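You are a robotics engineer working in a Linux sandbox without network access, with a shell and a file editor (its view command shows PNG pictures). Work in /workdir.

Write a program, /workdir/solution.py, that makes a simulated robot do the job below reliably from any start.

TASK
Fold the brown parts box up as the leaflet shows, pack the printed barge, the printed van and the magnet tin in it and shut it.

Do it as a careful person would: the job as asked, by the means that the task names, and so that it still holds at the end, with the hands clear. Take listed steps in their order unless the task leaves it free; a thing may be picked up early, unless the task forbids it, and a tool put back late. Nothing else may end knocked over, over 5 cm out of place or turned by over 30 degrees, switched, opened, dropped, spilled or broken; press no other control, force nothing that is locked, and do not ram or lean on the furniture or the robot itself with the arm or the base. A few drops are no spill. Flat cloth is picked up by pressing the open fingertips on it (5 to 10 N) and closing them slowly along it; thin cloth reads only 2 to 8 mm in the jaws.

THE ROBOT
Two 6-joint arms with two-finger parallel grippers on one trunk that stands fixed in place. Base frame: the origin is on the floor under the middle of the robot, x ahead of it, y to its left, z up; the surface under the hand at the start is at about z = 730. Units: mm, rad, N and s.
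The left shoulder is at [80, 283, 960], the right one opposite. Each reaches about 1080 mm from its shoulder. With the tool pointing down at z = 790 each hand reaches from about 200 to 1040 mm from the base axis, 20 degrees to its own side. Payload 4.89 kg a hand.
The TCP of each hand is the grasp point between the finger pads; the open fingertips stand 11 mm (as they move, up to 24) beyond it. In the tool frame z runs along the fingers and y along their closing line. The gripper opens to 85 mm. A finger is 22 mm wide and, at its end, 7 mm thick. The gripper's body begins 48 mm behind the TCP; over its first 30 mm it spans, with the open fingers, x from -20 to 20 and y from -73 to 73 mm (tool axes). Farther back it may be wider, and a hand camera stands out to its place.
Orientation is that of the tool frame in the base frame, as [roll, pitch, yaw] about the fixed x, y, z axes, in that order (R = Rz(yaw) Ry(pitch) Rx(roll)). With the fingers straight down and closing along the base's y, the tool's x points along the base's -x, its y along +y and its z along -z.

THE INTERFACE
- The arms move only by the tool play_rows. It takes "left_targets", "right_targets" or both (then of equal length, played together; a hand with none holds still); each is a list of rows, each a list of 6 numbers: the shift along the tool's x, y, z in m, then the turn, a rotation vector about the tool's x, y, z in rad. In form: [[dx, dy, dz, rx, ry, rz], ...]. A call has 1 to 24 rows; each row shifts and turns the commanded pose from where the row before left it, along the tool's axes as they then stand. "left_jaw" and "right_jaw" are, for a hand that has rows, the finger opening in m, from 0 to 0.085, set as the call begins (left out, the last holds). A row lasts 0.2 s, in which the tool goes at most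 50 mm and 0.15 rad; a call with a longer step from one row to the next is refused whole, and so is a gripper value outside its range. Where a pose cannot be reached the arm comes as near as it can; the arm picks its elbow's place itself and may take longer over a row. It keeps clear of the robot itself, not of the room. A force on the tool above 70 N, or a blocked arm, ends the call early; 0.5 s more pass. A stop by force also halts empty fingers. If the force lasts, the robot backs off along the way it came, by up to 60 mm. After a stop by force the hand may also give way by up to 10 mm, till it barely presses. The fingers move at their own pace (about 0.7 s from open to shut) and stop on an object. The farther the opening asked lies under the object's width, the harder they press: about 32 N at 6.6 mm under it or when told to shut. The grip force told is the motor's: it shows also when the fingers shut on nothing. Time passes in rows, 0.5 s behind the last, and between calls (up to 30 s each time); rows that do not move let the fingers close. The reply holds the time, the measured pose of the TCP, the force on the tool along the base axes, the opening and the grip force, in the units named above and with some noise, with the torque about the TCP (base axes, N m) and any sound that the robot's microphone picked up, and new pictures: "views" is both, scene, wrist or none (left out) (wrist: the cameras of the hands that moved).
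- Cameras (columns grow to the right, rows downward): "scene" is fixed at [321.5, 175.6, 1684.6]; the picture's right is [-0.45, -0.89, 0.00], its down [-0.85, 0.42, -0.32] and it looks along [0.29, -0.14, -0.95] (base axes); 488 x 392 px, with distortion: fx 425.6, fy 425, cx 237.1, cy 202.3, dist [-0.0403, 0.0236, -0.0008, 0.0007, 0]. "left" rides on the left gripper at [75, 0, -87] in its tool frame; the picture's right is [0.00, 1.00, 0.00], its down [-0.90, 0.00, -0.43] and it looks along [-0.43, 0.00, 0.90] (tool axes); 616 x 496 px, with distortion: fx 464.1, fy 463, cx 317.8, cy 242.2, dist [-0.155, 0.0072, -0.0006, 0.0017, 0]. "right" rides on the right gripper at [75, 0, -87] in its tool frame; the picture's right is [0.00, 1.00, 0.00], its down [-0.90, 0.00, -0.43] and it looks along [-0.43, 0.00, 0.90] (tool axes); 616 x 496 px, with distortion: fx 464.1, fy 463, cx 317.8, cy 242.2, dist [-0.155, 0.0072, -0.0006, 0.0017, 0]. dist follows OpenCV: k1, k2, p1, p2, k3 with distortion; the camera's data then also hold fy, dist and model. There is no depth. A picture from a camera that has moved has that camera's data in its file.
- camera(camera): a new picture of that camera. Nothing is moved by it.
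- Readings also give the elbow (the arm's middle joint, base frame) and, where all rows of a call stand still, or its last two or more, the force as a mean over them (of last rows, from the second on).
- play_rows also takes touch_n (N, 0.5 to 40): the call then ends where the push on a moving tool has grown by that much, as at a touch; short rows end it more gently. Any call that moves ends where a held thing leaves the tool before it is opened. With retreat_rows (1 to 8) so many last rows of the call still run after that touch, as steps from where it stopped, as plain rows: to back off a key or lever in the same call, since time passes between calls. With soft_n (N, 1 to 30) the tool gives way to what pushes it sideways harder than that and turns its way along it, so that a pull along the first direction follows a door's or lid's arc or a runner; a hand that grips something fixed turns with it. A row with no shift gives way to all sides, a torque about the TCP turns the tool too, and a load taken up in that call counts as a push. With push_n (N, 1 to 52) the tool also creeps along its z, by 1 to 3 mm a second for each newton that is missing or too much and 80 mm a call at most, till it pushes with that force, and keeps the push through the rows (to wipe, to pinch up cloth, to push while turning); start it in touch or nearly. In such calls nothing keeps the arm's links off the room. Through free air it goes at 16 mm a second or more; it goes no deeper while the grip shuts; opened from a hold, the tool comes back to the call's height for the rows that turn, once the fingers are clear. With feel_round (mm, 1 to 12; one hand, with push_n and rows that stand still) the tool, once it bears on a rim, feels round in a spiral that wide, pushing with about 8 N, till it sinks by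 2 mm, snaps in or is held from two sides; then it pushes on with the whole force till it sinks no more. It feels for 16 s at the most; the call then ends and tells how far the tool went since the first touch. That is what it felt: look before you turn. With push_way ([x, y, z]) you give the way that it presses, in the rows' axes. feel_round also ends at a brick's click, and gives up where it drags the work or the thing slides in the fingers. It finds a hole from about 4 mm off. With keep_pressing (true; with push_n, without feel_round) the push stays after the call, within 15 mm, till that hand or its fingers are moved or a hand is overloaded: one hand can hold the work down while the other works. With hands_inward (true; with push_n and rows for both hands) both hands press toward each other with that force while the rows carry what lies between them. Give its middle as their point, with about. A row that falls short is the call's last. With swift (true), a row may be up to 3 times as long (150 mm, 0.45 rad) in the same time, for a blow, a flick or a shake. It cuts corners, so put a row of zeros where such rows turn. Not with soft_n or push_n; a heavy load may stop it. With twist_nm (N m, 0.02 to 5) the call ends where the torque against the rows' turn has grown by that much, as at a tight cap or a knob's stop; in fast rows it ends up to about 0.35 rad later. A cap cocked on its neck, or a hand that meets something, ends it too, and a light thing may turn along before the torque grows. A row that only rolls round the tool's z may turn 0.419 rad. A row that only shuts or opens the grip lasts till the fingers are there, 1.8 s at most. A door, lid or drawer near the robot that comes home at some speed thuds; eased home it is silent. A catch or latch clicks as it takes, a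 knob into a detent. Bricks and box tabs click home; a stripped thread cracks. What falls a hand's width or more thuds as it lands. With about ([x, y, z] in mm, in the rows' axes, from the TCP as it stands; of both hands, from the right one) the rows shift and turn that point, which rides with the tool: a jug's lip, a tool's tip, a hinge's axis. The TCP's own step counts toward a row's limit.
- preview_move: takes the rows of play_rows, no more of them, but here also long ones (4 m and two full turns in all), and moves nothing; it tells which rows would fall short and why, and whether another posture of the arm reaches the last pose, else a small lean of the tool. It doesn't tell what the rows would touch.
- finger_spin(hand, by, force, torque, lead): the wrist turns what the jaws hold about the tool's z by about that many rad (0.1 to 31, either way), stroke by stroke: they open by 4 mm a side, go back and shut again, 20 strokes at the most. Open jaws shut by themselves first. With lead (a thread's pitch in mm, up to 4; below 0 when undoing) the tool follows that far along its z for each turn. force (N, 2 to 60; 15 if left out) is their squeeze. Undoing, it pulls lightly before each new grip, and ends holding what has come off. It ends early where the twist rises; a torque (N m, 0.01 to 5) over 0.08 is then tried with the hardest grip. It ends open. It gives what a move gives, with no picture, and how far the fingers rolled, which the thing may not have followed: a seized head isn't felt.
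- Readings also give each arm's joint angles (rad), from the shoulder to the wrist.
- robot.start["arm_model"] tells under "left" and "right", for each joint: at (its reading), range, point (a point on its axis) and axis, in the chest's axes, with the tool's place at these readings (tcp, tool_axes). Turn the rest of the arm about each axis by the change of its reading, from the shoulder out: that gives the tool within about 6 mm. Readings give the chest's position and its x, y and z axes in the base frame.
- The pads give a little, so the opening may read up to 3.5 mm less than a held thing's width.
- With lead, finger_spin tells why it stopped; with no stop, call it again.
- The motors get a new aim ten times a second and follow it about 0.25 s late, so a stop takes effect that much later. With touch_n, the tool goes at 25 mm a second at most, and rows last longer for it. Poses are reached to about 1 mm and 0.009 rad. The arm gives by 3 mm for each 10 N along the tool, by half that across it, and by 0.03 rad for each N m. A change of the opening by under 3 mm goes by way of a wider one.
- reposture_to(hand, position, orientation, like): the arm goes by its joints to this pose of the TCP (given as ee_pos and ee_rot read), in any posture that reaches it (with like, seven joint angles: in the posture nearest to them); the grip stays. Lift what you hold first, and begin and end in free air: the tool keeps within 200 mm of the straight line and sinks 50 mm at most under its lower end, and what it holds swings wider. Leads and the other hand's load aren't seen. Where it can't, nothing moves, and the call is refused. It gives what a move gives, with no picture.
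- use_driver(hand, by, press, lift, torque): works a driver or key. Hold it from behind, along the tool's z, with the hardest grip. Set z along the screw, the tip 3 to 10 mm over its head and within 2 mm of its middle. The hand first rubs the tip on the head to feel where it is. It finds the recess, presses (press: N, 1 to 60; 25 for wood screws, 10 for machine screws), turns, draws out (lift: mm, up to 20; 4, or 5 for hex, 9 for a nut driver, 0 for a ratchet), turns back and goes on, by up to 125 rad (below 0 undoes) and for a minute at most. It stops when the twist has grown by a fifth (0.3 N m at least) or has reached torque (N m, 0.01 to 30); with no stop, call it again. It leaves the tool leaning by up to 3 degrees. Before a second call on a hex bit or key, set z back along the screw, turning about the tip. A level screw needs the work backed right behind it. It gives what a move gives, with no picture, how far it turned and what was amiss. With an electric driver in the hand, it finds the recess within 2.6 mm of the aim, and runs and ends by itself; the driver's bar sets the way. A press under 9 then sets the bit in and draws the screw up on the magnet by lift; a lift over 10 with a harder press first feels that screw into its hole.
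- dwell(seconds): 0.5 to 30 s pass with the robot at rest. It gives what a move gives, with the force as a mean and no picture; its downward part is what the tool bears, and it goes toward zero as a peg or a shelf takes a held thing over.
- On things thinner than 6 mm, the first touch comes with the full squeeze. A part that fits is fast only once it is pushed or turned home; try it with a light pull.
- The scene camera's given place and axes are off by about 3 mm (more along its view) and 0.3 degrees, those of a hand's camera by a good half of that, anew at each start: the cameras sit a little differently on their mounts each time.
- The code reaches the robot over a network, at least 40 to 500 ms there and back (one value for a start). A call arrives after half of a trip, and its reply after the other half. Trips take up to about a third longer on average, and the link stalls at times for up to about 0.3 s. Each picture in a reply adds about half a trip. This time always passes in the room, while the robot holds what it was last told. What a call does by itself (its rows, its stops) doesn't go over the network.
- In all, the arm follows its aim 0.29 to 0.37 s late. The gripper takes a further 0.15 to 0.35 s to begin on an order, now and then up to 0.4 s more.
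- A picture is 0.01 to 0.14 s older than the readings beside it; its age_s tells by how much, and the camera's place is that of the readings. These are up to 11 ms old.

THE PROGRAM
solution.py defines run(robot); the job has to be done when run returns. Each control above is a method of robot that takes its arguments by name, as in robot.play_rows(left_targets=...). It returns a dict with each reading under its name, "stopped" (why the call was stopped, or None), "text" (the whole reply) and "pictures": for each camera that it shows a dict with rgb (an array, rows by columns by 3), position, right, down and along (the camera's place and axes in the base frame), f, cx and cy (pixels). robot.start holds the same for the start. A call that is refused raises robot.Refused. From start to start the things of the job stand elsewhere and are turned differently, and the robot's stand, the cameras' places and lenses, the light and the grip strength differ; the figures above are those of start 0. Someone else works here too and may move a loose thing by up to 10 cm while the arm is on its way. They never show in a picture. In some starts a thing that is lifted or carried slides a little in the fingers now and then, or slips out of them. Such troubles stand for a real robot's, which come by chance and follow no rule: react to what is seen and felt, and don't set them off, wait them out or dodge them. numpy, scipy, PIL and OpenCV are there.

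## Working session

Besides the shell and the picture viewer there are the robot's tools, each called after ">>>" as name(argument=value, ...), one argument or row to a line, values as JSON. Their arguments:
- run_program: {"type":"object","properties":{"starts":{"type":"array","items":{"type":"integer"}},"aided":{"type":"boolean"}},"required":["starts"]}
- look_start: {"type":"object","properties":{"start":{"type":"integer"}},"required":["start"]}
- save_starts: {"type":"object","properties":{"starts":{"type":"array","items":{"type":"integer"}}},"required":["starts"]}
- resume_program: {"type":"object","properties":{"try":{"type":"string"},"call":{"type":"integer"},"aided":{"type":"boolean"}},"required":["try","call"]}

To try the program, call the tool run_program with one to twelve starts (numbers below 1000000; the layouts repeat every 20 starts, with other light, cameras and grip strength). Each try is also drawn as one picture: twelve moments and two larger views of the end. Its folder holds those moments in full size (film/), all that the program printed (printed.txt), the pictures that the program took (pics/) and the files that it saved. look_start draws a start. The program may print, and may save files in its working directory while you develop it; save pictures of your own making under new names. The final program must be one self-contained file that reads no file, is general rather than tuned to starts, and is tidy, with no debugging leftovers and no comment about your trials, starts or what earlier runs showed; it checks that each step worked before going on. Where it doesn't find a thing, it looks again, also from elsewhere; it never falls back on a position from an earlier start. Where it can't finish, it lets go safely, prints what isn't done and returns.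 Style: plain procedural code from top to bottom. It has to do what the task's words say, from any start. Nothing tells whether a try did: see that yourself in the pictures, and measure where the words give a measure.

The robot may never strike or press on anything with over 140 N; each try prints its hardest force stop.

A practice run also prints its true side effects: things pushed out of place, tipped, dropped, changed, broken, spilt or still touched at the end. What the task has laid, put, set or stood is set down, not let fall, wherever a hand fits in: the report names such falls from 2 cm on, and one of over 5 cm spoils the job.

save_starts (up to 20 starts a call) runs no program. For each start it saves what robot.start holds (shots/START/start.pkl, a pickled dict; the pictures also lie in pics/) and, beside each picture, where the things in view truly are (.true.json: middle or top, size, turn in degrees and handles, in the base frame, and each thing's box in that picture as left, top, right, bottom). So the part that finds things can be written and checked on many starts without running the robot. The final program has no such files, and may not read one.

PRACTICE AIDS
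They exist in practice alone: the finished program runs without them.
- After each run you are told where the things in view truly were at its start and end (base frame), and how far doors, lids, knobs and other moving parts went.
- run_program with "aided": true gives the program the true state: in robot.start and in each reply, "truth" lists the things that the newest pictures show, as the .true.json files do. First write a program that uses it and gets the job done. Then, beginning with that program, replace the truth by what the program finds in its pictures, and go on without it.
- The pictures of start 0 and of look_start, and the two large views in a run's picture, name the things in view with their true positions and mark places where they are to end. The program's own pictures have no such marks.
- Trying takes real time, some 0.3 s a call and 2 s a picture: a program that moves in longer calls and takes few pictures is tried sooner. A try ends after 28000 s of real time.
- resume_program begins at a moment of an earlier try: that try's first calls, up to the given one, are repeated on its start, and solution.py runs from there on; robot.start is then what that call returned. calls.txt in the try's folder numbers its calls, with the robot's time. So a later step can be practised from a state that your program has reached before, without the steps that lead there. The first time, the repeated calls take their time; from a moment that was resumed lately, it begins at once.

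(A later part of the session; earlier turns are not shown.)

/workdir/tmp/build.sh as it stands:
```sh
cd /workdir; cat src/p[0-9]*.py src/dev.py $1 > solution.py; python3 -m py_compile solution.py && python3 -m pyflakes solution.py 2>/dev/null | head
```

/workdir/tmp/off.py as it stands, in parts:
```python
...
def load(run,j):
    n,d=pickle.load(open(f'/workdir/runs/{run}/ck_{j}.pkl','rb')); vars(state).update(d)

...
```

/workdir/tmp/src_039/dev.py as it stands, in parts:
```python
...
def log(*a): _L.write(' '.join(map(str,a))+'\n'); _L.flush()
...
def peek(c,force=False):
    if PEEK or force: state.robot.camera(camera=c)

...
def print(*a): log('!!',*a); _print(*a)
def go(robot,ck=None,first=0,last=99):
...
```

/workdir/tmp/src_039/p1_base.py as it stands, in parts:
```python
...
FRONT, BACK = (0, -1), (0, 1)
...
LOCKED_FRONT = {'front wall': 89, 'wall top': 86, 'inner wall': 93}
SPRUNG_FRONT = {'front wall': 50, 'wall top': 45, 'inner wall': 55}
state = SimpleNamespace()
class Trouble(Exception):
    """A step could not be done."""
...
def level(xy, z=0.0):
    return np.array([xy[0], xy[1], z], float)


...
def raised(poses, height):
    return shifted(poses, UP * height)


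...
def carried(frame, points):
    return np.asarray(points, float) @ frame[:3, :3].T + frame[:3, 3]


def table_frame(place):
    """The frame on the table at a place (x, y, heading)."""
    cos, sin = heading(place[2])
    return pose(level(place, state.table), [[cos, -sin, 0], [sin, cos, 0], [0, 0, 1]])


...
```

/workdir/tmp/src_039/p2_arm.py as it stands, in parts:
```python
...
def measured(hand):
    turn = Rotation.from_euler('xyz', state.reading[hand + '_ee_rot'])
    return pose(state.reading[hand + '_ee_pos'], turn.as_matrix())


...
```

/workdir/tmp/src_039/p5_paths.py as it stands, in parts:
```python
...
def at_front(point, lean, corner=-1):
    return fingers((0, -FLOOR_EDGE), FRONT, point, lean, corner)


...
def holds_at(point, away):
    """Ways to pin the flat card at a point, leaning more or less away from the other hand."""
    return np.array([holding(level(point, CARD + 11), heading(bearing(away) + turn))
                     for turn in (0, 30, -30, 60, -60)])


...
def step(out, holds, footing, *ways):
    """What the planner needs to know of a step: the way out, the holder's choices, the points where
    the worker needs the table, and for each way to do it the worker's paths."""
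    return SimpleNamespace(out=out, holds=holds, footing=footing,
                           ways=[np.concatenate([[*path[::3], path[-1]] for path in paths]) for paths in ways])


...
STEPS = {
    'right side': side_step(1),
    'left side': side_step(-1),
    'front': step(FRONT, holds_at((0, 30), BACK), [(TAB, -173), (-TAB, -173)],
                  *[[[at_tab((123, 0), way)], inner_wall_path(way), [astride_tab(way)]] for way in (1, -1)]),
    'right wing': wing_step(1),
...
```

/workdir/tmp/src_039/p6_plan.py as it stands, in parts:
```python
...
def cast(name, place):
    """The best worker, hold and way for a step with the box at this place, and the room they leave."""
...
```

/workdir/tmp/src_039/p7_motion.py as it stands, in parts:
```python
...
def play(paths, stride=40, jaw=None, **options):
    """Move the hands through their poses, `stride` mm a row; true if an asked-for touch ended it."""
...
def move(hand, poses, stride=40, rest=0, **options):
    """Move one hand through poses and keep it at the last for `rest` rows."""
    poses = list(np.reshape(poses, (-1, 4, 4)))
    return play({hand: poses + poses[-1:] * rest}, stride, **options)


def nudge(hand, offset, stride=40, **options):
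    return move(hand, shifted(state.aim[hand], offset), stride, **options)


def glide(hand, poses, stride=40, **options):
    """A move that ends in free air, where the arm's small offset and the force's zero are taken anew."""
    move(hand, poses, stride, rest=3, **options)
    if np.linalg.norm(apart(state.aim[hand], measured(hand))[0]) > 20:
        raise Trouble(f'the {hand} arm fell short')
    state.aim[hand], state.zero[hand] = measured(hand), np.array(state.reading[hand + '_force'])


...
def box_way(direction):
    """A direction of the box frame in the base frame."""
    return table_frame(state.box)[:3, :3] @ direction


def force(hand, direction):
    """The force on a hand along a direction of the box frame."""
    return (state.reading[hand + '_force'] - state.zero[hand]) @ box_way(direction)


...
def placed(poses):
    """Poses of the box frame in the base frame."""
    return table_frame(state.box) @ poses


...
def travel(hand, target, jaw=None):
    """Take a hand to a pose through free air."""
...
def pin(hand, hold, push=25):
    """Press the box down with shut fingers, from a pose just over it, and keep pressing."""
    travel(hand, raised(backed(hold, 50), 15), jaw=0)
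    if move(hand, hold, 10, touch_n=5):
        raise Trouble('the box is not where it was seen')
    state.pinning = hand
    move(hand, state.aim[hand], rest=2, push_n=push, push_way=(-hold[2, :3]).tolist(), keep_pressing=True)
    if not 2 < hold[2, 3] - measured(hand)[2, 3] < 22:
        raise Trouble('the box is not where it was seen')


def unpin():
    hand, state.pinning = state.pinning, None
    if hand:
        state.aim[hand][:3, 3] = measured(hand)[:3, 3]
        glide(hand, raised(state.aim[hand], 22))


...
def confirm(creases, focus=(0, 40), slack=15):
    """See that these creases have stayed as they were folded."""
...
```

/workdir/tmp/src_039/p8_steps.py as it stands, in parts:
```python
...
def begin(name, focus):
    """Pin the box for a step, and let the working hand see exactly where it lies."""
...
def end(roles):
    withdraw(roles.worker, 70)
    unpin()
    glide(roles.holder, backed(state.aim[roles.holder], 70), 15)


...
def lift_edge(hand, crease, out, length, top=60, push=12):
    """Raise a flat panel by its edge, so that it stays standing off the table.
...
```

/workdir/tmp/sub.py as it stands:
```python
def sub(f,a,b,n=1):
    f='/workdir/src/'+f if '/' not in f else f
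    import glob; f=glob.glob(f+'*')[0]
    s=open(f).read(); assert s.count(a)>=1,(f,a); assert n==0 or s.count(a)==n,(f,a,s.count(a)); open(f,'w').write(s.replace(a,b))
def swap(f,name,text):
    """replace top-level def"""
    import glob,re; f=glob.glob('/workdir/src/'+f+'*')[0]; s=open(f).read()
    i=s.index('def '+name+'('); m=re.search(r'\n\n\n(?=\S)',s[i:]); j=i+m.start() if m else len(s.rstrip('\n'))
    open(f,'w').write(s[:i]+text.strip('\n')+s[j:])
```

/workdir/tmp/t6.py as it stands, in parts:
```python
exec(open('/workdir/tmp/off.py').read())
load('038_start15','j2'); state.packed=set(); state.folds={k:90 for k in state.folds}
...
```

```bash
cd /workdir
python3 - <<'E'
exec(open('/workdir/tmp/sub.py').read())
sub('p7',"    state.pinning = hand\n","    state.pinning, state.push = hand, push\n")
sub('p7',"glide(hand, raised(state.aim[hand], 22))","glide(hand, raised(state.aim[hand], 10 + state.push / 2))")
E
cat > dev/g2.py <<'E'
TRIES=2
def inner_wall_path(creased=False):
    if creased:
        start = ((62, 24), (42, 27), (20, 36), (4, 41), (2, 47), (-3, 49))
    else:
        start = ((98, 11), (90, 11), (84, 22), (75, 36), (58, 54), (38, 69), (18, 74), (5, 68), (-3, 59))
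    path = [at_front(point, 10) for point in start] + [at_front((-8, 51), 5)]
    path += [at_front(point, 0, 1) for point in ((6, 46), (-2, 42), (-8, 41), (-13, 39), (-18, 32), (-22, 22))]
    return np.array(path + [at_front((-22, 12), -7, 1)])
STEPS['front']=step(FRONT, holds_at((0, 40), BACK), [(0, -170)], [[at_front((120, 0), 0, 1)], inner_wall_path(), [at_front((-5,3),-7,1)]])
def wall_top_hold(*a): return None,99
_pin=pin
_F={}
def fold_front():
    global pin
    pin=lambda h,p:_pin(h,p,40)
    roles = begin('front', (0, -100))
    hand = roles.worker
    creased = state.folds.get('front wall', 0) > 35
    if not creased:
        lift_edge(hand, (0, -111), FRONT, 45, top=70, push=12); peek(hand)
    path = placed(inner_wall_path(creased))
    travel(hand, raised(path[0], 20))
    state.folds.update(SPRUNG_FRONT)
    state.clicks = 0
    move(hand, path[:-9], 5); peek(hand)
    move(hand, path[-9:-7], 4); peek(hand)
    move(hand, path[-7:-5], 3); peek(hand)
    move(hand, path[-5:-3], 3); peek(hand)
    move(hand, path[-3:], 4); peek(hand)
    if _F.pop('retry',0):
        move(hand, placed(at_front((-14, 12), -7, 1)), 3, rest=2); peek(hand)
        move(hand, placed(at_front((-26, 14), -7, 1)), 3)
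        raise Trouble('INJECTED')
    if _F['pushn']:
        way=(state.aim[hand][:3,:3].T@box_way(level(FRONT))).tolist()
        here=state.aim[hand]
        play({hand:[here]*14+[raised(here,-1.5*i) for i in range(1,11)]},push_n=32,push_way=way)
        log('aim',carried(np.linalg.inv(table_frame(state.box)),state.aim[hand][:3,3])); peek(hand)
        move(hand,state.aim[hand],rest=3)
        state.aim[hand][:3, 3] = measured(hand)[:3, 3]
    else:
        reach=-16
        for i in range(9):
            move(hand, placed(at_front((reach, 12), -7, 1)), 3, rest=2)
            missing=32-force(hand, level(BACK))
            if missing<0 or state.clicks>=2: break
            reach+=min(8,2+missing/3)
        peek(hand)
        move(hand, placed(at_front((reach+2, -3), -7, 1)), 1.5, rest=3); peek(hand)
        state.aim[hand]=state.aim[hand]
        move(hand, placed(at_front((-10, 4), -7, 1)), 4)
    state.folds.update(LOCKED_FRONT)
    nudge(hand,box_way((0,18,8)),4,rest=2); peek(hand)
    end(roles)
    confirm(['front wall'], (0, 10), slack=7)
def run(robot):
    t=robot.start['truth']; t=t.get('things',t) if isinstance(t,dict) else t
    x=round([x['centre'] for x in t if x['name']=='brown parts box'][0][0])
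    near_=lambda L:any(abs(x-v)<1.1 for v in L)
    y=round([x['centre'] for x in t if x['name']=='brown parts box'][0][1])
    _F['retry']=y in range(45,50) or y in range(103,108) or y in range(-36,-31) or y in range(61,66)
    _F['pushn']=y in range(-59,-54) or y in range(69,74) or y in range(-36,-31) or y in range(-11,-6)
    log('FLAGS',_F)
    go(robot,None,0,3)
E
sh tmp/build.sh dev/g2.py
```

```text
(no output)
```

>>> run_program(
  starts=[38,28,31,37,30,26,25,21],
  aided=true,
)

```text
start 38: the program ran to its end; ended at 78 s after 19 calls; force stops 0; side effects: none; picture: runs/041_start38/film.png
truly, at the start (base frame, mm): brown parts box middle [600.0, 47.0, 731.0], turned 127.0 degrees; printed barge middle [402.0, 156.0, 739.0], turned -113.0 degrees; brown parts box inside top [599.0, 46.0, 733.0], turned 127.0 degrees; printed van middle [821.0, 76.0, 739.0], turned 130.0 degrees; magnet tin middle [940.0, 43.0, 738.0], turned -134.0 degrees; parts box leaflet middle [886.0, 314.0, 863.0], turned -45.0 degrees; brown parts box right front ear middle [607.0, 183.0, 731.0], turned to -0.0 degrees (shut 90.0, open 0.0); brown parts box left back ear middle [595.0, -86.0, 731.0], turned to 0.0 degrees (shut 90.0, open 0.0); brown parts box left side middle [662.0, -36.0, 731.0], turned to -0.0 degrees (shut 90.0, open 0.0); brown parts box left lid wing middle [523.0, -127.0, 731.0], turned to 0.0 degrees (shut 90.0, open 0.0); brown parts box inner wall middle [709.0, 129.0, 731.0], turned to 0.0 degrees (shut 90.0, open 0.0); brown parts box wall top middle [688.0, 113.0, 731.0], turned to -0.0 degrees (shut 90.0, open 0.0); brown parts box right side middle [538.0, 131.0, 731.0], turned to -0.0 degrees (shut 90.0, open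 0.0); brown parts box left front ear middle [732.0, 16.0, 731.0], turned to -0.0 degrees (shut 90.0, open 0.0); brown parts box front wall middle [667.0, 98.0, 731.0], turned to -0.0 degrees (shut 90.0, open 0.0); yellow tray middle [976.0, -262.0, 742.0], turned -45.0 degrees
truly, at the end (base frame, mm): brown parts box middle [600.0, 47.0, 731.0], turned 127.0 degrees; printed barge middle [402.0, 156.0, 739.0], turned -113.0 degrees; brown parts box inside top [599.0, 46.0, 733.0], turned 127.0 degrees; printed van middle [821.0, 76.0, 739.0], turned 130.0 degrees; brown parts box back wall middle [532.0, -3.0, 731.0], turned to -0.0 degrees (shut 90.0, open 0.0); brown parts box left side middle [662.0, -36.0, 731.0], turned to -0.0 degrees (shut 90.0, open 0.0); brown parts box left back ear middle [595.0, -86.0, 731.0], turned to 0.0 degrees (shut 90.0, open 0.0); brown parts box front wall middle [667.0, 98.0, 731.0], turned to -0.0 degrees (shut 90.0, open 0.0); brown parts box left front ear middle [732.0, 16.0, 731.0], turned to -0.0 degrees (shut 90.0, open 0.0); brown parts box wall top middle [688.0, 113.0, 731.0], turned to -0.0 degrees (shut 90.0, open 0.0); brown parts box right side middle [538.0, 131.0, 731.0], turned to -0.0 degrees (shut 90.0, open 0.0); brown parts box lid middle [469.0, -50.0, 731.0], turned to -0.0 degrees (shut 90.0, open 0.0); brown parts box right back ear middle [471.0, 81.0, 731.0], turned to 0.0 degrees (shut 90.0, open 0.0); brown parts box left lid wing middle [523.0, -127.0, 731.0], turned to 0.0 degrees (shut 90.0, open 0.0); brown parts box inner wall middle [709.0, 129.0, 731.0], turned to 0.0 degrees (shut 90.0, open 0.0); brown parts box right front ear middle [607.0, 183.0, 731.0], turned to -0.0 degrees (shut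 90.0, open 0.0)
truly, parts that move: brown parts box right front ear turns from 90 (shut) to 0 (open) degrees: -0 at the start, -0 to -0 on the way, -0 at the end; brown parts box left back ear turns from 90 (shut) to 0 (open) degrees: 0 at the start, 0 to 0 on the way, 0 at the end; brown parts box left side turns from 90 (shut) to 0 (open) degrees: -0 at the start, -0 to -0 on the way, -0 at the end; brown parts box left lid wing turns from 90 (shut) to 0 (open) degrees: 0 at the start, 0 to 0 on the way, 0 at the end; brown parts box inner wall turns from 90 (shut) to 0 (open) degrees: 0 at the start, 0 to 0 on the way, 0 at the end; brown parts box wall top turns from 90 (shut) to 0 (open) degrees: -0 at the start, -0 to -0 on the way, -0 at the end; brown parts box right side turns from 90 (shut) to 0 (open) degrees: -0 at the start, -0 to -0 on the way, -0 at the end; brown parts box left front ear turns from 90 (shut) to 0 (open) degrees: -0 at the start, -0 to -0 on the way, -0 at the end
fold_side: there is no room on the table to go on
fold_side: there is no room on the table to go on
^^^^
  File "solution.py", line 1744, in g
    t=_t.time(); r=f(*a,**k); after(r,a,_t.time()-t); return r
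                   ~^^^^^^^^
  File "solution.py", line 783, in best_place
    raise Trouble('there is no room on the table to go on')
<run_path>.Trouble: there is no room on the table to go on

start 28: the program ran to its end; ended at 77 s after 19 calls; force stops 0; side effects: none; picture: runs/041_start28/film.png
truly, at the start (base frame, mm): brown parts box middle [626.0, -57.0, 731.0], turned -31.0 degrees; printed barge middle [440.0, 83.0, 739.0], turned -97.0 degrees; brown parts box inside top [627.0, -55.0, 733.0], turned -31.0 degrees; printed van middle [789.0, -259.0, 739.0], turned -179.0 degrees; magnet tin middle [808.0, -132.0, 738.0], turned -107.0 degrees; brown parts box right front ear middle [671.0, -185.0, 731.0], turned to -0.0 degrees (shut 90.0, open 0.0); brown parts box left lid wing middle [631.0, 133.0, 731.0], turned to 0.0 degrees (shut 90.0, open 0.0); brown parts box left back ear middle [580.0, 68.0, 731.0], turned to 0.0 degrees (shut 90.0, open 0.0); brown parts box inner wall middle [557.0, -173.0, 731.0], turned to 0.0 degrees (shut 90.0, open 0.0); brown parts box wall top middle [570.0, -151.0, 731.0], turned to -0.0 degrees (shut 90.0, open 0.0); brown parts box left side middle [537.0, -3.0, 731.0], turned to 0.0 degrees (shut 90.0, open 0.0); brown parts box front wall middle [583.0, -129.0, 731.0], turned to -0.0 degrees (shut 90.0, open 0.0); brown parts box lid middle [710.0, 83.0, 731.0], turned to -0.0 degrees (shut 90.0, open 0.0); brown parts box back wall middle [670.0, 15.0, 731.0], turned to -0.0 degrees (shut 90.0, open 0.0); brown parts box right side middle [716.0, -110.0, 731.0], turned to 0.0 degrees (shut 90.0, open 0.0); brown parts box lid flap middle [749.0, 147.0, 731.0], turned to 0.0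 degrees (shut 90.0, open 0.0)
truly, at the end (base frame, mm): brown parts box middle [626.0, -57.0, 731.0], turned -31.0 degrees; printed barge middle [440.0, 83.0, 739.0], turned -97.0 degrees; brown parts box inside top [627.0, -55.0, 733.0], turned -31.0 degrees; printed van middle [789.0, -259.0, 739.0], turned -179.0 degrees; magnet tin middle [808.0, -132.0, 738.0], turned -107.0 degrees; brown parts box back wall middle [670.0, 15.0, 731.0], turned to -0.0 degrees (shut 90.0, open 0.0); brown parts box right back ear middle [759.0, -39.0, 731.0], turned to 0.0 degrees (shut 90.0, open 0.0); brown parts box right side middle [716.0, -110.0, 731.0], turned to 0.0 degrees (shut 90.0, open 0.0); brown parts box lid middle [710.0, 83.0, 731.0], turned to -0.0 degrees (shut 90.0, open 0.0); brown parts box right lid wing middle [792.0, 37.0, 731.0], turned to 0.0 degrees (shut 90.0, open 0.0); brown parts box left back ear middle [580.0, 68.0, 731.0], turned to 0.0 degrees (shut 90.0, open 0.0); brown parts box front wall middle [583.0, -129.0, 731.0], turned to -0.0 degrees (shut 90.0, open 0.0); brown parts box left side middle [537.0, -3.0, 731.0], turned to 0.0 degrees (shut 90.0, open 0.0); brown parts box right front ear middle [671.0, -185.0, 731.0], turned to -0.0 degrees (shut 90.0, open 0.0); brown parts box left lid wing middle [631.0, 133.0, 731.0], turned to 0.0 degrees (shut 90.0, open 0.0); brown parts box wall top middle [570.0, -151.0, 731.0], turned to -0.0 degrees (shut 90.0, open 0.0)
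truly, parts that move: brown parts box right front ear turns from 90 (shut) to 0 (open) degrees: -0 at the start, -0 to -0 on the way, -0 at the end; brown parts box left lid wing turns from 90 (shut) to 0 (open) degrees: 0 at the start, 0 to 0 on the way, 0 at the end; brown parts box left back ear turns from 90 (shut) to 0 (open) degrees: 0 at the start, 0 to 0 on the way, 0 at the end; brown parts box inner wall turns from 90 (shut) to 0 (open) degrees: 0 at the start, 0 to 0 on the way, 0 at the end; brown parts box wall top turns from 90 (shut) to 0 (open) degrees: -0 at the start, -0 to -0 on the way, -0 at the end; brown parts box left side turns from 90 (shut) to 0 (open) degrees: 0 at the start, 0 to 0 on the way, 0 at the end; brown parts box front wall turns from 90 (shut) to 0 (open) degrees: -0 at the start, -0 to -0 on the way, -0 at the end; brown parts box lid turns from 90 (shut) to 0 (open) degrees: -0 at the start, -0 to -0 on the way, -0 at the end
fold_side: there is no room on the table to go on
fold_side: there is no room on the table to go on
^^^^
  File "solution.py", line 1744, in g
    t=_t.time(); r=f(*a,**k); after(r,a,_t.time()-t); return r
                   ~^^^^^^^^
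  File "solution.py", line 783, in best_place
    raise Trouble('there is no room on the table to go on')
<run_path>.Trouble: there is no room on the table to go on

start 31: the program ran to its end; ended at 67 s after 21 calls; force stops 0; side effects: none; picture: runs/041_start31/film.png
truly, at the start (base frame, mm): brown parts box middle [629.0, 71.0, 731.0], turned -70.0 degrees; printed barge middle [549.0, 279.0, 739.0], turned -166.0 degrees; brown parts box inside top [631.0, 72.0, 733.0], turned -70.0 degrees; printed van middle [761.0, -141.0, 739.0], turned 179.0 degrees; magnet tin middle [927.0, -118.0, 738.0], turned -22.0 degrees; brown parts box left back ear middle [673.0, 197.0, 731.0], turned to 0.0 degrees (shut 90.0, open 0.0); brown parts box left side middle [594.0, 169.0, 731.0], turned to 0.0 degrees (shut 90.0, open 0.0); brown parts box left lid wing middle [754.0, 215.0, 731.0], turned to 0.0 degrees (shut 90.0, open 0.0); brown parts box back wall middle [709.0, 100.0, 731.0], turned to -0.0 degrees (shut 90.0, open 0.0); parts box leaflet middle [919.0, 303.0, 863.0], turned -47.0 degrees; brown parts box right front ear middle [583.0, -56.0, 731.0], turned to -0.0 degrees (shut 90.0, open 0.0); brown parts box left front ear middle [513.0, 140.0, 731.0], turned to -0.0 degrees (shut 90.0, open 0.0); brown parts box lid middle [783.0, 126.0, 731.0], turned to -0.0 degrees (shut 90.0, open 0.0); brown parts box lid flap middle [853.0, 152.0, 731.0], turned to 0.0 degrees (shut 90.0, open 0.0); brown parts box right side middle [665.0, -27.0, 731.0], turned to 0.0 degrees (shut 90.0, open 0.0); brown parts box inner wall middle [502.0, 26.0, 731.0], turned to 0.0 degrees (shut 90.0, open 0.0)
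truly, at the end (base frame, mm): brown parts box middle [629.0, 71.0, 731.0], turned -70.0 degrees; printed barge middle [549.0, 279.0, 739.0], turned -166.0 degrees; brown parts box inside top [631.0, 72.0, 733.0], turned -70.0 degrees; printed van middle [761.0, -141.0, 739.0], turned 179.0 degrees; magnet tin middle [927.0, -118.0, 738.0], turned -22.0 degrees; brown parts box back wall middle [709.0, 100.0, 731.0], turned to -0.0 degrees (shut 90.0, open 0.0); brown parts box right back ear middle [743.0, 2.0, 731.0], turned to 0.0 degrees (shut 90.0, open 0.0); brown parts box right side middle [665.0, -27.0, 731.0], turned to 0.0 degrees (shut 90.0, open 0.0); brown parts box lid middle [783.0, 126.0, 731.0], turned to -0.0 degrees (shut 90.0, open 0.0); brown parts box right lid wing middle [817.0, 39.0, 731.0], turned to 0.0 degrees (shut 90.0, open 0.0); brown parts box left back ear middle [673.0, 197.0, 731.0], turned to 0.0 degrees (shut 90.0, open 0.0); brown parts box left side middle [594.0, 169.0, 731.0], turned to 0.0 degrees (shut 90.0, open 0.0); brown parts box front wall middle [550.0, 43.0, 731.0], turned to -0.0 degrees (shut 90.0, open 0.0); brown parts box left lid wing middle [754.0, 215.0, 731.0], turned to 0.0 degrees (shut 90.0, open 0.0); brown parts box right front ear middle [583.0, -56.0, 731.0], turned to -0.0 degrees (shut 90.0, open 0.0); brown parts box wall top middle [526.0, 34.0, 731.0], turned to -0.0 degrees (shut 90.0, open 0.0)
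truly, parts that move: brown parts box left back ear turns from 90 (shut) to 0 (open) degrees: 0 at the start, 0 to 0 on the way, 0 at the end; brown parts box left side turns from 90 (shut) to 0 (open) degrees: 0 at the start, 0 to 0 on the way, 0 at the end; brown parts box left lid wing turns from 90 (shut) to 0 (open) degrees: 0 at the start, 0 to 0 on the way, 0 at the end; brown parts box back wall turns from 90 (shut) to 0 (open) degrees: -0 at the start, -0 to -0 on the way, -0 at the end; brown parts box right front ear turns from 90 (shut) to 0 (open) degrees: -0 at the start, -0 to -0 on the way, -0 at the end; brown parts box left front ear turns from 90 (shut) to 0 (open) degrees: -0 at the start, -0 to -0 on the way, -0 at the end; brown parts box lid turns from 90 (shut) to 0 (open) degrees: -0 at the start, -0 to -0 on the way, -0 at the end; brown parts box lid flap turns from 90 (shut) to 0 (open) degrees: 0 at the start, 0 to 0 on the way, 0 at the end
fold_side: there is no room on the table to go on
fold_side: there is no room on the table to go on
^^^^
  File "solution.py", line 1744, in g
    t=_t.time(); r=f(*a,**k); after(r,a,_t.time()-t); return r
                   ~^^^^^^^^
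  File "solution.py", line 783, in best_place
    raise Trouble('there is no room on the table to go on')
<run_path>.Trouble: there is no room on the table to go on

start 37: the program ran to its end; ended at 81 s after 19 calls; force stops 0; side effects: none; picture: runs/041_start37/film.png
truly, at the start (base frame, mm): brown parts box middle [555.0, -34.0, 731.0], turned -37.0 degrees; printed barge middle [416.0, 135.0, 739.0], turned -168.0 degrees; brown parts box inside top [556.0, -32.0, 733.0], turned -37.0 degrees; printed van middle [740.0, -65.0, 739.0], turned -167.0 degrees; magnet tin middle [818.0, 21.0, 738.0], turned -101.0 degrees; parts box leaflet middle [873.0, 267.0, 863.0], turned -48.0 degrees; brown parts box right front ear middle [585.0, -166.0, 731.0], turned to -0.0 degrees (shut 90.0, open 0.0); brown parts box right side middle [638.0, -97.0, 731.0], turned to 0.0 degrees (shut 90.0, open 0.0); brown parts box lid flap middle [700.0, 155.0, 731.0], turned to 0.0 degrees (shut 90.0, open 0.0); brown parts box left lid wing middle [582.0, 155.0, 731.0], turned to 0.0 degrees (shut 90.0, open 0.0); brown parts box right back ear middle [689.0, -30.0, 731.0], turned to 0.0 degrees (shut 90.0, open 0.0); brown parts box lid middle [654.0, 96.0, 731.0], turned to -0.0 degrees (shut 90.0, open 0.0); brown parts box front wall middle [504.0, -101.0, 731.0], turned to -0.0 degrees (shut 90.0, open 0.0); brown parts box wall top middle [489.0, -121.0, 731.0], turned to -0.0 degrees (shut 90.0, open 0.0); brown parts box inner wall middle [473.0, -142.0, 731.0], turned to -0.0 degrees (shut 90.0, open 0.0); brown parts box right lid wing middle [730.0, 41.0, 731.0], turned to 0.0 degrees (shut 90.0, open 0.0)
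truly, at the end (base frame, mm): brown parts box middle [555.0, -34.0, 731.0], turned -37.0 degrees; printed barge middle [416.0, 135.0, 739.0], turned -168.0 degrees; brown parts box inside top [556.0, -32.0, 733.0], turned -37.0 degrees; printed van middle [740.0, -65.0, 739.0], turned -167.0 degrees; magnet tin middle [818.0, 21.0, 738.0], turned -101.0 degrees; brown parts box back wall middle [606.0, 33.0, 731.0], turned to -0.0 degrees (shut 90.0, open 0.0); brown parts box right back ear middle [689.0, -30.0, 731.0], turned to 0.0 degrees (shut 90.0, open 0.0); brown parts box lid middle [654.0, 96.0, 731.0], turned to -0.0 degrees (shut 90.0, open 0.0); brown parts box right side middle [638.0, -97.0, 731.0], turned to 0.0 degrees (shut 90.0, open 0.0); brown parts box left back ear middle [523.0, 96.0, 731.0], turned to 0.0 degrees (shut 90.0, open 0.0); brown parts box right lid wing middle [730.0, 41.0, 731.0], turned to 0.0 degrees (shut 90.0, open 0.0); brown parts box left side middle [472.0, 29.0, 731.0], turned to 0.0 degrees (shut 90.0, open 0.0); brown parts box left lid wing middle [582.0, 155.0, 731.0], turned to 0.0 degrees (shut 90.0, open 0.0); brown parts box front wall middle [504.0, -101.0, 731.0], turned to -0.0 degrees (shut 90.0, open 0.0); brown parts box lid flap middle [700.0, 155.0, 731.0], turned to 0.0 degrees (shut 90.0, open 0.0); brown parts box right front ear middle [585.0, -166.0, 731.0], turned to -0.0 degrees (shut 90.0, open 0.0)
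truly, parts that move: brown parts box right front ear turns from 90 (shut) to 0 (open) degrees: -0 at the start, -0 to -0 on the way, -0 at the end; brown parts box right side turns from 90 (shut) to 0 (open) degrees: 0 at the start, 0 to 0 on the way, 0 at the end; brown parts box lid flap turns from 90 (shut) to 0 (open) degrees: 0 at the start, 0 to 0 on the way, 0 at the end; brown parts box left lid wing turns from 90 (shut) to 0 (open) degrees: 0 at the start, 0 to 0 on the way, 0 at the end; brown parts box right back ear turns from 90 (shut) to 0 (open) degrees: 0 at the start, 0 to 0 on the way, 0 at the end; brown parts box lid turns from 90 (shut) to 0 (open) degrees: -0 at the start, -0 to -0 on the way, -0 at the end; brown parts box front wall turns from 90 (shut) to 0 (open) degrees: -0 at the start, -0 to -0 on the way, -0 at the end; brown parts box wall top turns from 90 (shut) to 0 (open) degrees: -0 at the start, -0 to -0 on the way, -0 at the end
fold_side: there is no room on the table to go on
fold_side: there is no room on the table to go on
^^^^
  File "solution.py", line 1744, in g
    t=_t.time(); r=f(*a,**k); after(r,a,_t.time()-t); return r
                   ~^^^^^^^^
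  File "solution.py", line 783, in best_place
    raise Trouble('there is no room on the table to go on')
<run_path>.Trouble: there is no room on the table to go on

start 30: the program ran to its end; ended at 81 s after 21 calls; force stops 0; side effects: none; picture: runs/041_start30/film.png
truly, at the start (base frame, mm): brown parts box middle [593.0, 105.0, 731.0], turned 13.0 degrees; printed barge middle [396.0, 168.0, 739.0], turned -114.0 degrees; brown parts box inside top [593.0, 106.0, 733.0], turned 13.0 degrees; printed van middle [754.0, -138.0, 739.0], turned 134.0 degrees; magnet tin middle [766.0, -24.0, 738.0], turned 137.0 degrees; brown parts box inner wall middle [624.0, -28.0, 731.0], turned to 0.0 degrees (shut 90.0, open 0.0); brown parts box wall top middle [619.0, -3.0, 731.0], turned to -0.0 degrees (shut 90.0, open 0.0); brown parts box front wall middle [613.0, 22.0, 731.0], turned to -0.0 degrees (shut 90.0, open 0.0); brown parts box left front ear middle [512.0, -4.0, 731.0], turned to -0.0 degrees (shut 90.0, open 0.0); brown parts box right front ear middle [715.0, 44.0, 731.0], turned to -0.0 degrees (shut 90.0, open 0.0); brown parts box right lid wing middle [647.0, 287.0, 731.0], turned to 0.0 degrees (shut 90.0, open 0.0); parts box leaflet middle [857.0, 328.0, 863.0], turned -49.0 degrees; brown parts box lid middle [556.0, 264.0, 731.0], turned to -0.0 degrees (shut 90.0, open 0.0); brown parts box right back ear middle [676.0, 210.0, 731.0], turned to 0.0 degrees (shut 90.0, open 0.0); brown parts box lid flap middle [539.0, 336.0, 731.0], turned to 0.0 degrees (shut 90.0, open 0.0); brown parts box back wall middle [574.0, 187.0, 731.0], turned to -0.0 degrees (shut 90.0, open 0.0)
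truly, at the end (base frame, mm): brown parts box middle [593.0, 105.0, 731.0], turned 13.0 degrees; printed barge middle [396.0, 168.0, 739.0], turned -114.0 degrees; brown parts box inside top [593.0, 106.0, 733.0], turned 13.0 degrees; printed van middle [754.0, -138.0, 739.0], turned 134.0 degrees; magnet tin middle [766.0, -24.0, 738.0], turned 137.0 degrees; brown parts box back wall middle [574.0, 187.0, 731.0], turned to -0.0 degrees (shut 90.0, open 0.0); brown parts box right side middle [695.0, 128.0, 731.0], turned to 0.0 degrees (shut 90.0, open 0.0); brown parts box right back ear middle [676.0, 210.0, 731.0], turned to 0.0 degrees (shut 90.0, open 0.0); brown parts box front wall middle [613.0, 22.0, 731.0], turned to -0.0 degrees (shut 90.0, open 0.0); brown parts box lid middle [556.0, 264.0, 731.0], turned to -0.0 degrees (shut 90.0, open 0.0); brown parts box right front ear middle [715.0, 44.0, 731.0], turned to -0.0 degrees (shut 90.0, open 0.0); brown parts box left side middle [492.0, 81.0, 731.0], turned to 0.0 degrees (shut 90.0, open 0.0); brown parts box left back ear middle [473.0, 162.0, 731.0], turned to 0.0 degrees (shut 90.0, open 0.0); brown parts box right lid wing middle [647.0, 287.0, 731.0], turned to 0.0 degrees (shut 90.0, open 0.0); brown parts box wall top middle [619.0, -3.0, 731.0], turned to -0.0 degrees (shut 90.0, open 0.0); brown parts box inner wall middle [624.0, -28.0, 731.0], turned to 0.0 degrees (shut 90.0, open 0.0)
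truly, parts that move: brown parts box inner wall turns from 90 (shut) to 0 (open) degrees: 0 at the start, 0 to 0 on the way, 0 at the end; brown parts box wall top turns from 90 (shut) to 0 (open) degrees: -0 at the start, -0 to -0 on the way, -0 at the end; brown parts box front wall turns from 90 (shut) to 0 (open) degrees: -0 at the start, -0 to -0 on the way, -0 at the end; brown parts box left front ear turns from 90 (shut) to 0 (open) degrees: -0 at the start, -0 to -0 on the way, -0 at the end; brown parts box right front ear turns from 90 (shut) to 0 (open) degrees: -0 at the start, -0 to -0 on the way, -0 at the end; brown parts box right lid wing turns from 90 (shut) to 0 (open) degrees: 0 at the start, 0 to 0 on the way, 0 at the end; brown parts box lid turns from 90 (shut) to 0 (open) degrees: -0 at the start, -0 to -0 on the way, -0 at the end; brown parts box right back ear turns from 90 (shut) to 0 (open) degrees: 0 at the start, 0 to 0 on the way, 0 at the end
fold_side: there is no room on the table to go on
fold_side: there is no room on the table to go on
^^^^
  File "solution.py", line 1744, in g
    t=_t.time(); r=f(*a,**k); after(r,a,_t.time()-t); return r
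                   ~^^^^^^^^
  File "solution.py", line 783, in best_place
    raise Trouble('there is no room on the table to go on')
<run_path>.Trouble: there is no room on the table to go on

start 26: the program ran to its end; ended at 73 s after 19 calls; force stops 0; side effects: none; picture: runs/041_start26/film.png
truly, at the start (base frame, mm): brown parts box middle [600.0, -71.0, 731.0], turned -22.0 degrees; printed barge middle [479.0, 138.0, 739.0], turned 132.0 degrees; brown parts box inside top [601.0, -69.0, 733.0], turned -22.0 degrees; printed van middle [800.0, -114.0, 739.0], turned -150.0 degrees; magnet tin middle [759.0, -343.0, 738.0], turned -76.0 degrees; brown parts box left lid wing middle [576.0, 118.0, 731.0], turned to 0.0 degrees (shut 90.0, open 0.0); brown parts box left back ear middle [536.0, 46.0, 731.0], turned to 0.0 degrees (shut 90.0, open 0.0); brown parts box lid middle [662.0, 80.0, 731.0], turned to -0.0 degrees (shut 90.0, open 0.0); brown parts box lid flap middle [690.0, 149.0, 731.0], turned to 0.0 degrees (shut 90.0, open 0.0); brown parts box back wall middle [632.0, 7.0, 731.0], turned to -0.0 degrees (shut 90.0, open 0.0); brown parts box left side middle [504.0, -31.0, 731.0], turned to 0.0 degrees (shut 90.0, open 0.0); brown parts box inner wall middle [549.0, -196.0, 731.0], turned to 0.0 degrees (shut 90.0, open 0.0); brown parts box wall top middle [559.0, -173.0, 731.0], turned to -0.0 degrees (shut 90.0, open 0.0); brown parts box front wall middle [568.0, -149.0, 731.0], turned to -0.0 degrees (shut 90.0, open 0.0); brown parts box right lid wing middle [749.0, 48.0, 731.0], turned to 0.0 degrees (shut 90.0, open 0.0); parts box leaflet middle [860.0, 228.0, 863.0], turned -46.0 degrees
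truly, at the end (base frame, mm): brown parts box middle [600.0, -71.0, 731.0], turned -22.0 degrees; printed barge middle [479.0, 138.0, 739.0], turned 132.0 degrees; brown parts box inside top [601.0, -69.0, 733.0], turned -22.0 degrees; printed van middle [800.0, -114.0, 739.0], turned -150.0 degrees; magnet tin middle [759.0, -343.0, 738.0], turned -76.0 degrees; brown parts box back wall middle [632.0, 7.0, 731.0], turned to -0.0 degrees (shut 90.0, open 0.0); brown parts box right back ear middle [728.0, -33.0, 731.0], turned to 0.0 degrees (shut 90.0, open 0.0); brown parts box lid middle [662.0, 80.0, 731.0], turned to -0.0 degrees (shut 90.0, open 0.0); brown parts box right side middle [697.0, -110.0, 731.0], turned to 0.0 degrees (shut 90.0, open 0.0); brown parts box right lid wing middle [749.0, 48.0, 731.0], turned to 0.0 degrees (shut 90.0, open 0.0); brown parts box left back ear middle [536.0, 46.0, 731.0], turned to 0.0 degrees (shut 90.0, open 0.0); brown parts box left side middle [504.0, -31.0, 731.0], turned to 0.0 degrees (shut 90.0, open 0.0); brown parts box left lid wing middle [576.0, 118.0, 731.0], turned to 0.0 degrees (shut 90.0, open 0.0); brown parts box front wall middle [568.0, -149.0, 731.0], turned to -0.0 degrees (shut 90.0, open 0.0); brown parts box lid flap middle [690.0, 149.0, 731.0], turned to 0.0 degrees (shut 90.0, open 0.0); brown parts box right front ear middle [664.0, -190.0, 731.0], turned to -0.0 degrees (shut 90.0, open 0.0)
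truly, parts that move: brown parts box left lid wing turns from 90 (shut) to 0 (open) degrees: 0 at the start, 0 to 0 on the way, 0 at the end; brown parts box left back ear turns from 90 (shut) to 0 (open) degrees: 0 at the start, 0 to 0 on the way, 0 at the end; brown parts box lid turns from 90 (shut) to 0 (open) degrees: -0 at the start, -0 to -0 on the way, -0 at the end; brown parts box lid flap turns from 90 (shut) to 0 (open) degrees: 0 at the start, 0 to 0 on the way, 0 at the end; brown parts box back wall turns from 90 (shut) to 0 (open) degrees: -0 at the start, -0 to -0 on the way, -0 at the end; brown parts box left side turns from 90 (shut) to 0 (open) degrees: 0 at the start, 0 to 0 on the way, 0 at the end; brown parts box inner wall turns from 90 (shut) to 0 (open) degrees: 0 at the start, 0 to 0 on the way, 0 at the end; brown parts box wall top turns from 90 (shut) to 0 (open) degrees: -0 at the start, -0 to -0 on the way, -0 at the end
fold_side: there is no room on the table to go on
fold_side: there is no room on the table to go on
^^^^
  File "solution.py", line 1744, in g
    t=_t.time(); r=f(*a,**k); after(r,a,_t.time()-t); return r
                   ~^^^^^^^^
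  File "solution.py", line 783, in best_place
    raise Trouble('there is no room on the table to go on')
<run_path>.Trouble: there is no room on the table to go on

start 25: the program ran to its end; ended at 67 s after 21 calls; force stops 0; side effects: none; picture: runs/041_start25/film.png
truly, at the start (base frame, mm): brown parts box middle [593.0, 63.0, 731.0], turned -80.0 degrees; printed barge middle [465.0, 215.0, 739.0], turned -133.0 degrees; brown parts box inside top [594.0, 64.0, 733.0], turned -80.0 degrees; printed van middle [744.0, -90.0, 739.0], turned 139.0 degrees; magnet tin middle [872.0, -106.0, 738.0], turned 98.0 degrees; brown parts box right side middle [610.0, -39.0, 731.0], turned to 0.0 degrees (shut 90.0, open 0.0); brown parts box left back ear middle [658.0, 180.0, 731.0], turned to 0.0 degrees (shut 90.0, open 0.0); brown parts box right front ear middle [524.0, -54.0, 731.0], turned to -0.0 degrees (shut 90.0, open 0.0); parts box leaflet middle [856.0, 361.0, 863.0], turned -48.0 degrees; brown parts box left lid wing middle [741.0, 183.0, 731.0], turned to 0.0 degrees (shut 90.0, open 0.0); brown parts box left side middle [576.0, 166.0, 731.0], turned to 0.0 degrees (shut 90.0, open 0.0); brown parts box right back ear middle [692.0, -25.0, 731.0], turned to 0.0 degrees (shut 90.0, open 0.0); brown parts box back wall middle [676.0, 77.0, 731.0], turned to -0.0 degrees (shut 90.0, open 0.0); brown parts box lid middle [754.0, 90.0, 731.0], turned to -0.0 degrees (shut 90.0, open 0.0); brown parts box left front ear middle [490.0, 152.0, 731.0], turned to -0.0 degrees (shut 90.0, open 0.0); brown parts box right lid wing middle [772.0, -2.0, 731.0], turned to 0.0 degrees (shut 90.0, open 0.0)
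truly, at the end (base frame, mm): brown parts box middle [593.0, 63.0, 731.0], turned -80.0 degrees; printed barge middle [465.0, 215.0, 739.0], turned -133.0 degrees; brown parts box inside top [594.0, 64.0, 733.0], turned -80.0 degrees; printed van middle [744.0, -90.0, 739.0], turned 139.0 degrees; magnet tin middle [872.0, -106.0, 738.0], turned 98.0 degrees; brown parts box back wall middle [676.0, 77.0, 731.0], turned to -0.0 degrees (shut 90.0, open 0.0); brown parts box right back ear middle [692.0, -25.0, 731.0], turned to 0.0 degrees (shut 90.0, open 0.0); brown parts box lid middle [754.0, 90.0, 731.0], turned to -0.0 degrees (shut 90.0, open 0.0); brown parts box right side middle [610.0, -39.0, 731.0], turned to 0.0 degrees (shut 90.0, open 0.0); brown parts box left back ear middle [658.0, 180.0, 731.0], turned to 0.0 degrees (shut 90.0, open 0.0); brown parts box right lid wing middle [772.0, -2.0, 731.0], turned to 0.0 degrees (shut 90.0, open 0.0); brown parts box left side middle [576.0, 166.0, 731.0], turned to 0.0 degrees (shut 90.0, open 0.0); brown parts box front wall middle [510.0, 49.0, 731.0], turned to -0.0 degrees (shut 90.0, open 0.0); brown parts box left lid wing middle [741.0, 183.0, 731.0], turned to 0.0 degrees (shut 90.0, open 0.0); brown parts box right front ear middle [524.0, -54.0, 731.0], turned to -0.0 degrees (shut 90.0, open 0.0); brown parts box wall top middle [484.0, 45.0, 731.0], turned to -0.0 degrees (shut 90.0, open 0.0)
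truly, parts that move: brown parts box right side turns from 90 (shut) to 0 (open) degrees: 0 at the start, 0 to 0 on the way, 0 at the end; brown parts box left back ear turns from 90 (shut) to 0 (open) degrees: 0 at the start, 0 to 0 on the way, 0 at the end; brown parts box right front ear turns from 90 (shut) to 0 (open) degrees: -0 at the start, -0 to -0 on the way, -0 at the end; brown parts box left lid wing turns from 90 (shut) to 0 (open) degrees: 0 at the start, 0 to 0 on the way, 0 at the end; brown parts box left side turns from 90 (shut) to 0 (open) degrees: 0 at the start, 0 to 0 on the way, 0 at the end; brown parts box right back ear turns from 90 (shut) to 0 (open) degrees: 0 at the start, 0 to 0 on the way, 0 at the end; brown parts box back wall turns from 90 (shut) to 0 (open) degrees: -0 at the start, -0 to -0 on the way, -0 at the end; brown parts box lid turns from 90 (shut) to 0 (open) degrees: -0 at the start, -0 to -0 on the way, -0 at the end
fold_side: there is no room on the table to go on
fold_side: there is no room on the table to go on
^^^^
  File "solution.py", line 1744, in g
    t=_t.time(); r=f(*a,**k); after(r,a,_t.time()-t); return r
                   ~^^^^^^^^
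  File "solution.py", line 783, in best_place
    raise Trouble('there is no room on the table to go on')
<run_path>.Trouble: there is no room on the table to go on

start 21: the program ran to its end; ended at 64 s after 19 calls; force stops 0; side effects: none; picture: runs/041_start21/film.png
truly, at the start (base frame, mm): brown parts box middle [558.0, -9.0, 731.0], turned -46.0 degrees; printed barge middle [360.0, 94.0, 739.0], turned 172.0 degrees; brown parts box inside top [559.0, -7.0, 733.0], turned -46.0 degrees; printed van middle [674.0, -198.0, 739.0], turned -97.0 degrees; magnet tin middle [844.0, -260.0, 738.0], turned -115.0 degrees; brown parts box right front ear middle [568.0, -144.0, 731.0], turned to -0.0 degrees (shut 90.0, open 0.0); brown parts box left back ear middle [546.0, 124.0, 731.0], turned to 0.0 degrees (shut 90.0, open 0.0); brown parts box left lid wing middle [613.0, 174.0, 731.0], turned to 0.0 degrees (shut 90.0, open 0.0); brown parts box left side middle [486.0, 66.0, 731.0], turned to 0.0 degrees (shut 90.0, open 0.0); brown parts box back wall middle [619.0, 50.0, 731.0], turned to -0.0 degrees (shut 90.0, open 0.0); brown parts box lid middle [676.0, 105.0, 731.0], turned to -0.0 degrees (shut 90.0, open 0.0); brown parts box inner wall middle [460.0, -103.0, 731.0], turned to 0.0 degrees (shut 90.0, open 0.0); brown parts box right side middle [630.0, -83.0, 731.0], turned to 0.0 degrees (shut 90.0, open 0.0); brown parts box wall top middle [479.0, -85.0, 731.0], turned to -0.0 degrees (shut 90.0, open 0.0); brown parts box lid flap middle [729.0, 157.0, 731.0], turned to 0.0 degrees (shut 90.0, open 0.0); brown parts box left front ear middle [423.0, 6.0, 731.0], turned to -0.0 degrees (shut 90.0, open 0.0)
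truly, at the end (base frame, mm): brown parts box middle [558.0, -9.0, 731.0], turned -46.0 degrees; printed barge middle [360.0, 94.0, 739.0], turned 172.0 degrees; brown parts box inside top [559.0, -7.0, 733.0], turned -46.0 degrees; printed van middle [674.0, -198.0, 739.0], turned -97.0 degrees; magnet tin middle [844.0, -260.0, 738.0], turned -115.0 degrees; brown parts box back wall middle [619.0, 50.0, 731.0], turned to -0.0 degrees (shut 90.0, open 0.0); brown parts box lid middle [676.0, 105.0, 731.0], turned to -0.0 degrees (shut 90.0, open 0.0); brown parts box right back ear middle [690.0, -25.0, 731.0], turned to 0.0 degrees (shut 90.0, open 0.0); brown parts box left back ear middle [546.0, 124.0, 731.0], turned to 0.0 degrees (shut 90.0, open 0.0); brown parts box right side middle [630.0, -83.0, 731.0], turned to 0.0 degrees (shut 90.0, open 0.0); brown parts box right lid wing middle [742.0, 39.0, 731.0], turned to 0.0 degrees (shut 90.0, open 0.0); brown parts box left side middle [486.0, 66.0, 731.0], turned to 0.0 degrees (shut 90.0, open 0.0); brown parts box left lid wing middle [613.0, 174.0, 731.0], turned to 0.0 degrees (shut 90.0, open 0.0); brown parts box front wall middle [497.0, -67.0, 731.0], turned to -0.0 degrees (shut 90.0, open 0.0); brown parts box lid flap middle [729.0, 157.0, 731.0], turned to 0.0 degrees (shut 90.0, open 0.0); brown parts box wall top middle [479.0, -85.0, 731.0], turned to -0.0 degrees (shut 90.0, open 0.0)
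truly, parts that move: brown parts box right front ear turns from 90 (shut) to 0 (open) degrees: -0 at the start, -0 to -0 on the way, -0 at the end; brown parts box left back ear turns from 90 (shut) to 0 (open) degrees: 0 at the start, 0 to 0 on the way, 0 at the end; brown parts box left lid wing turns from 90 (shut) to 0 (open) degrees: 0 at the start, 0 to 0 on the way, 0 at the end; brown parts box left side turns from 90 (shut) to 0 (open) degrees: 0 at the start, 0 to 0 on the way, 0 at the end; brown parts box back wall turns from 90 (shut) to 0 (open) degrees: -0 at the start, -0 to -0 on the way, -0 at the end; brown parts box lid turns from 90 (shut) to 0 (open) degrees: -0 at the start, -0 to -0 on the way, -0 at the end; brown parts box inner wall turns from 90 (shut) to 0 (open) degrees: 0 at the start, 0 to 0 on the way, 0 at the end; brown parts box right side turns from 90 (shut) to 0 (open) degrees: 0 at the start, 0 to 0 on the way, 0 at the end
fold_side: there is no room on the table to go on
fold_side: there is no room on the table to go on
^^^^
  File "solution.py", line 1744, in g
    t=_t.time(); r=f(*a,**k); after(r,a,_t.time()-t); return r
                   ~^^^^^^^^
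  File "solution.py", line 783, in best_place
    raise Trouble('there is no room on the table to go on')
<run_path>.Trouble: there is no room on the table to go on
```

```bash
cd /workdir && cat > tmp/t1.py <<'E'
exec(open('/workdir/tmp/off.py').read())
src=open('/workdir/dev/g2.py').read().split('_pin=pin')[0]
for y in (40,44,48):
  for lean in (-7,-3):
    exec(src.replace('(0, 40), BACK','(0, %d), BACK'%y).replace('(-22, 12), -7','(-22, 12), %d'%lean))
    out=[]
    for r in (38,30,28,31,37,25,26,4,21,33,32):
        load('039_start%d'%r,'j2'); out.append(round(cast('front',state.box).room))
    print(y,lean,out)
E
python3 tmp/t1.py
```

```text
40 -7 [-1, -1, -1, -3, -1, -3, -1, -1, -1, -3, -1]
40 -3 [6, 6, 6, 6, 6, 4, 6, 6, 6, 6, 6]
44 -7 [3, 3, 3, 1, 3, 1, 3, 3, 3, 1, 3]
44 -3 [10, 10, 10, 10, 10, 8, 10, 10, 10, 10, 10]
48 -7 [7, 7, 7, 5, 7, 5, 7, 7, 7, 5, 7]
48 -3 [14, 14, 14, 14, 14, 12, 14, 14, 14, 14, 14]
```

```bash
cd /workdir && sed -i 's/(0, 40), BACK/(0, 42), BACK/; s/(-22, 12), -7/(-22, 12), -3/' dev/g2.py && sh tmp/build.sh dev/g2.py
```

```text
(no output)
```

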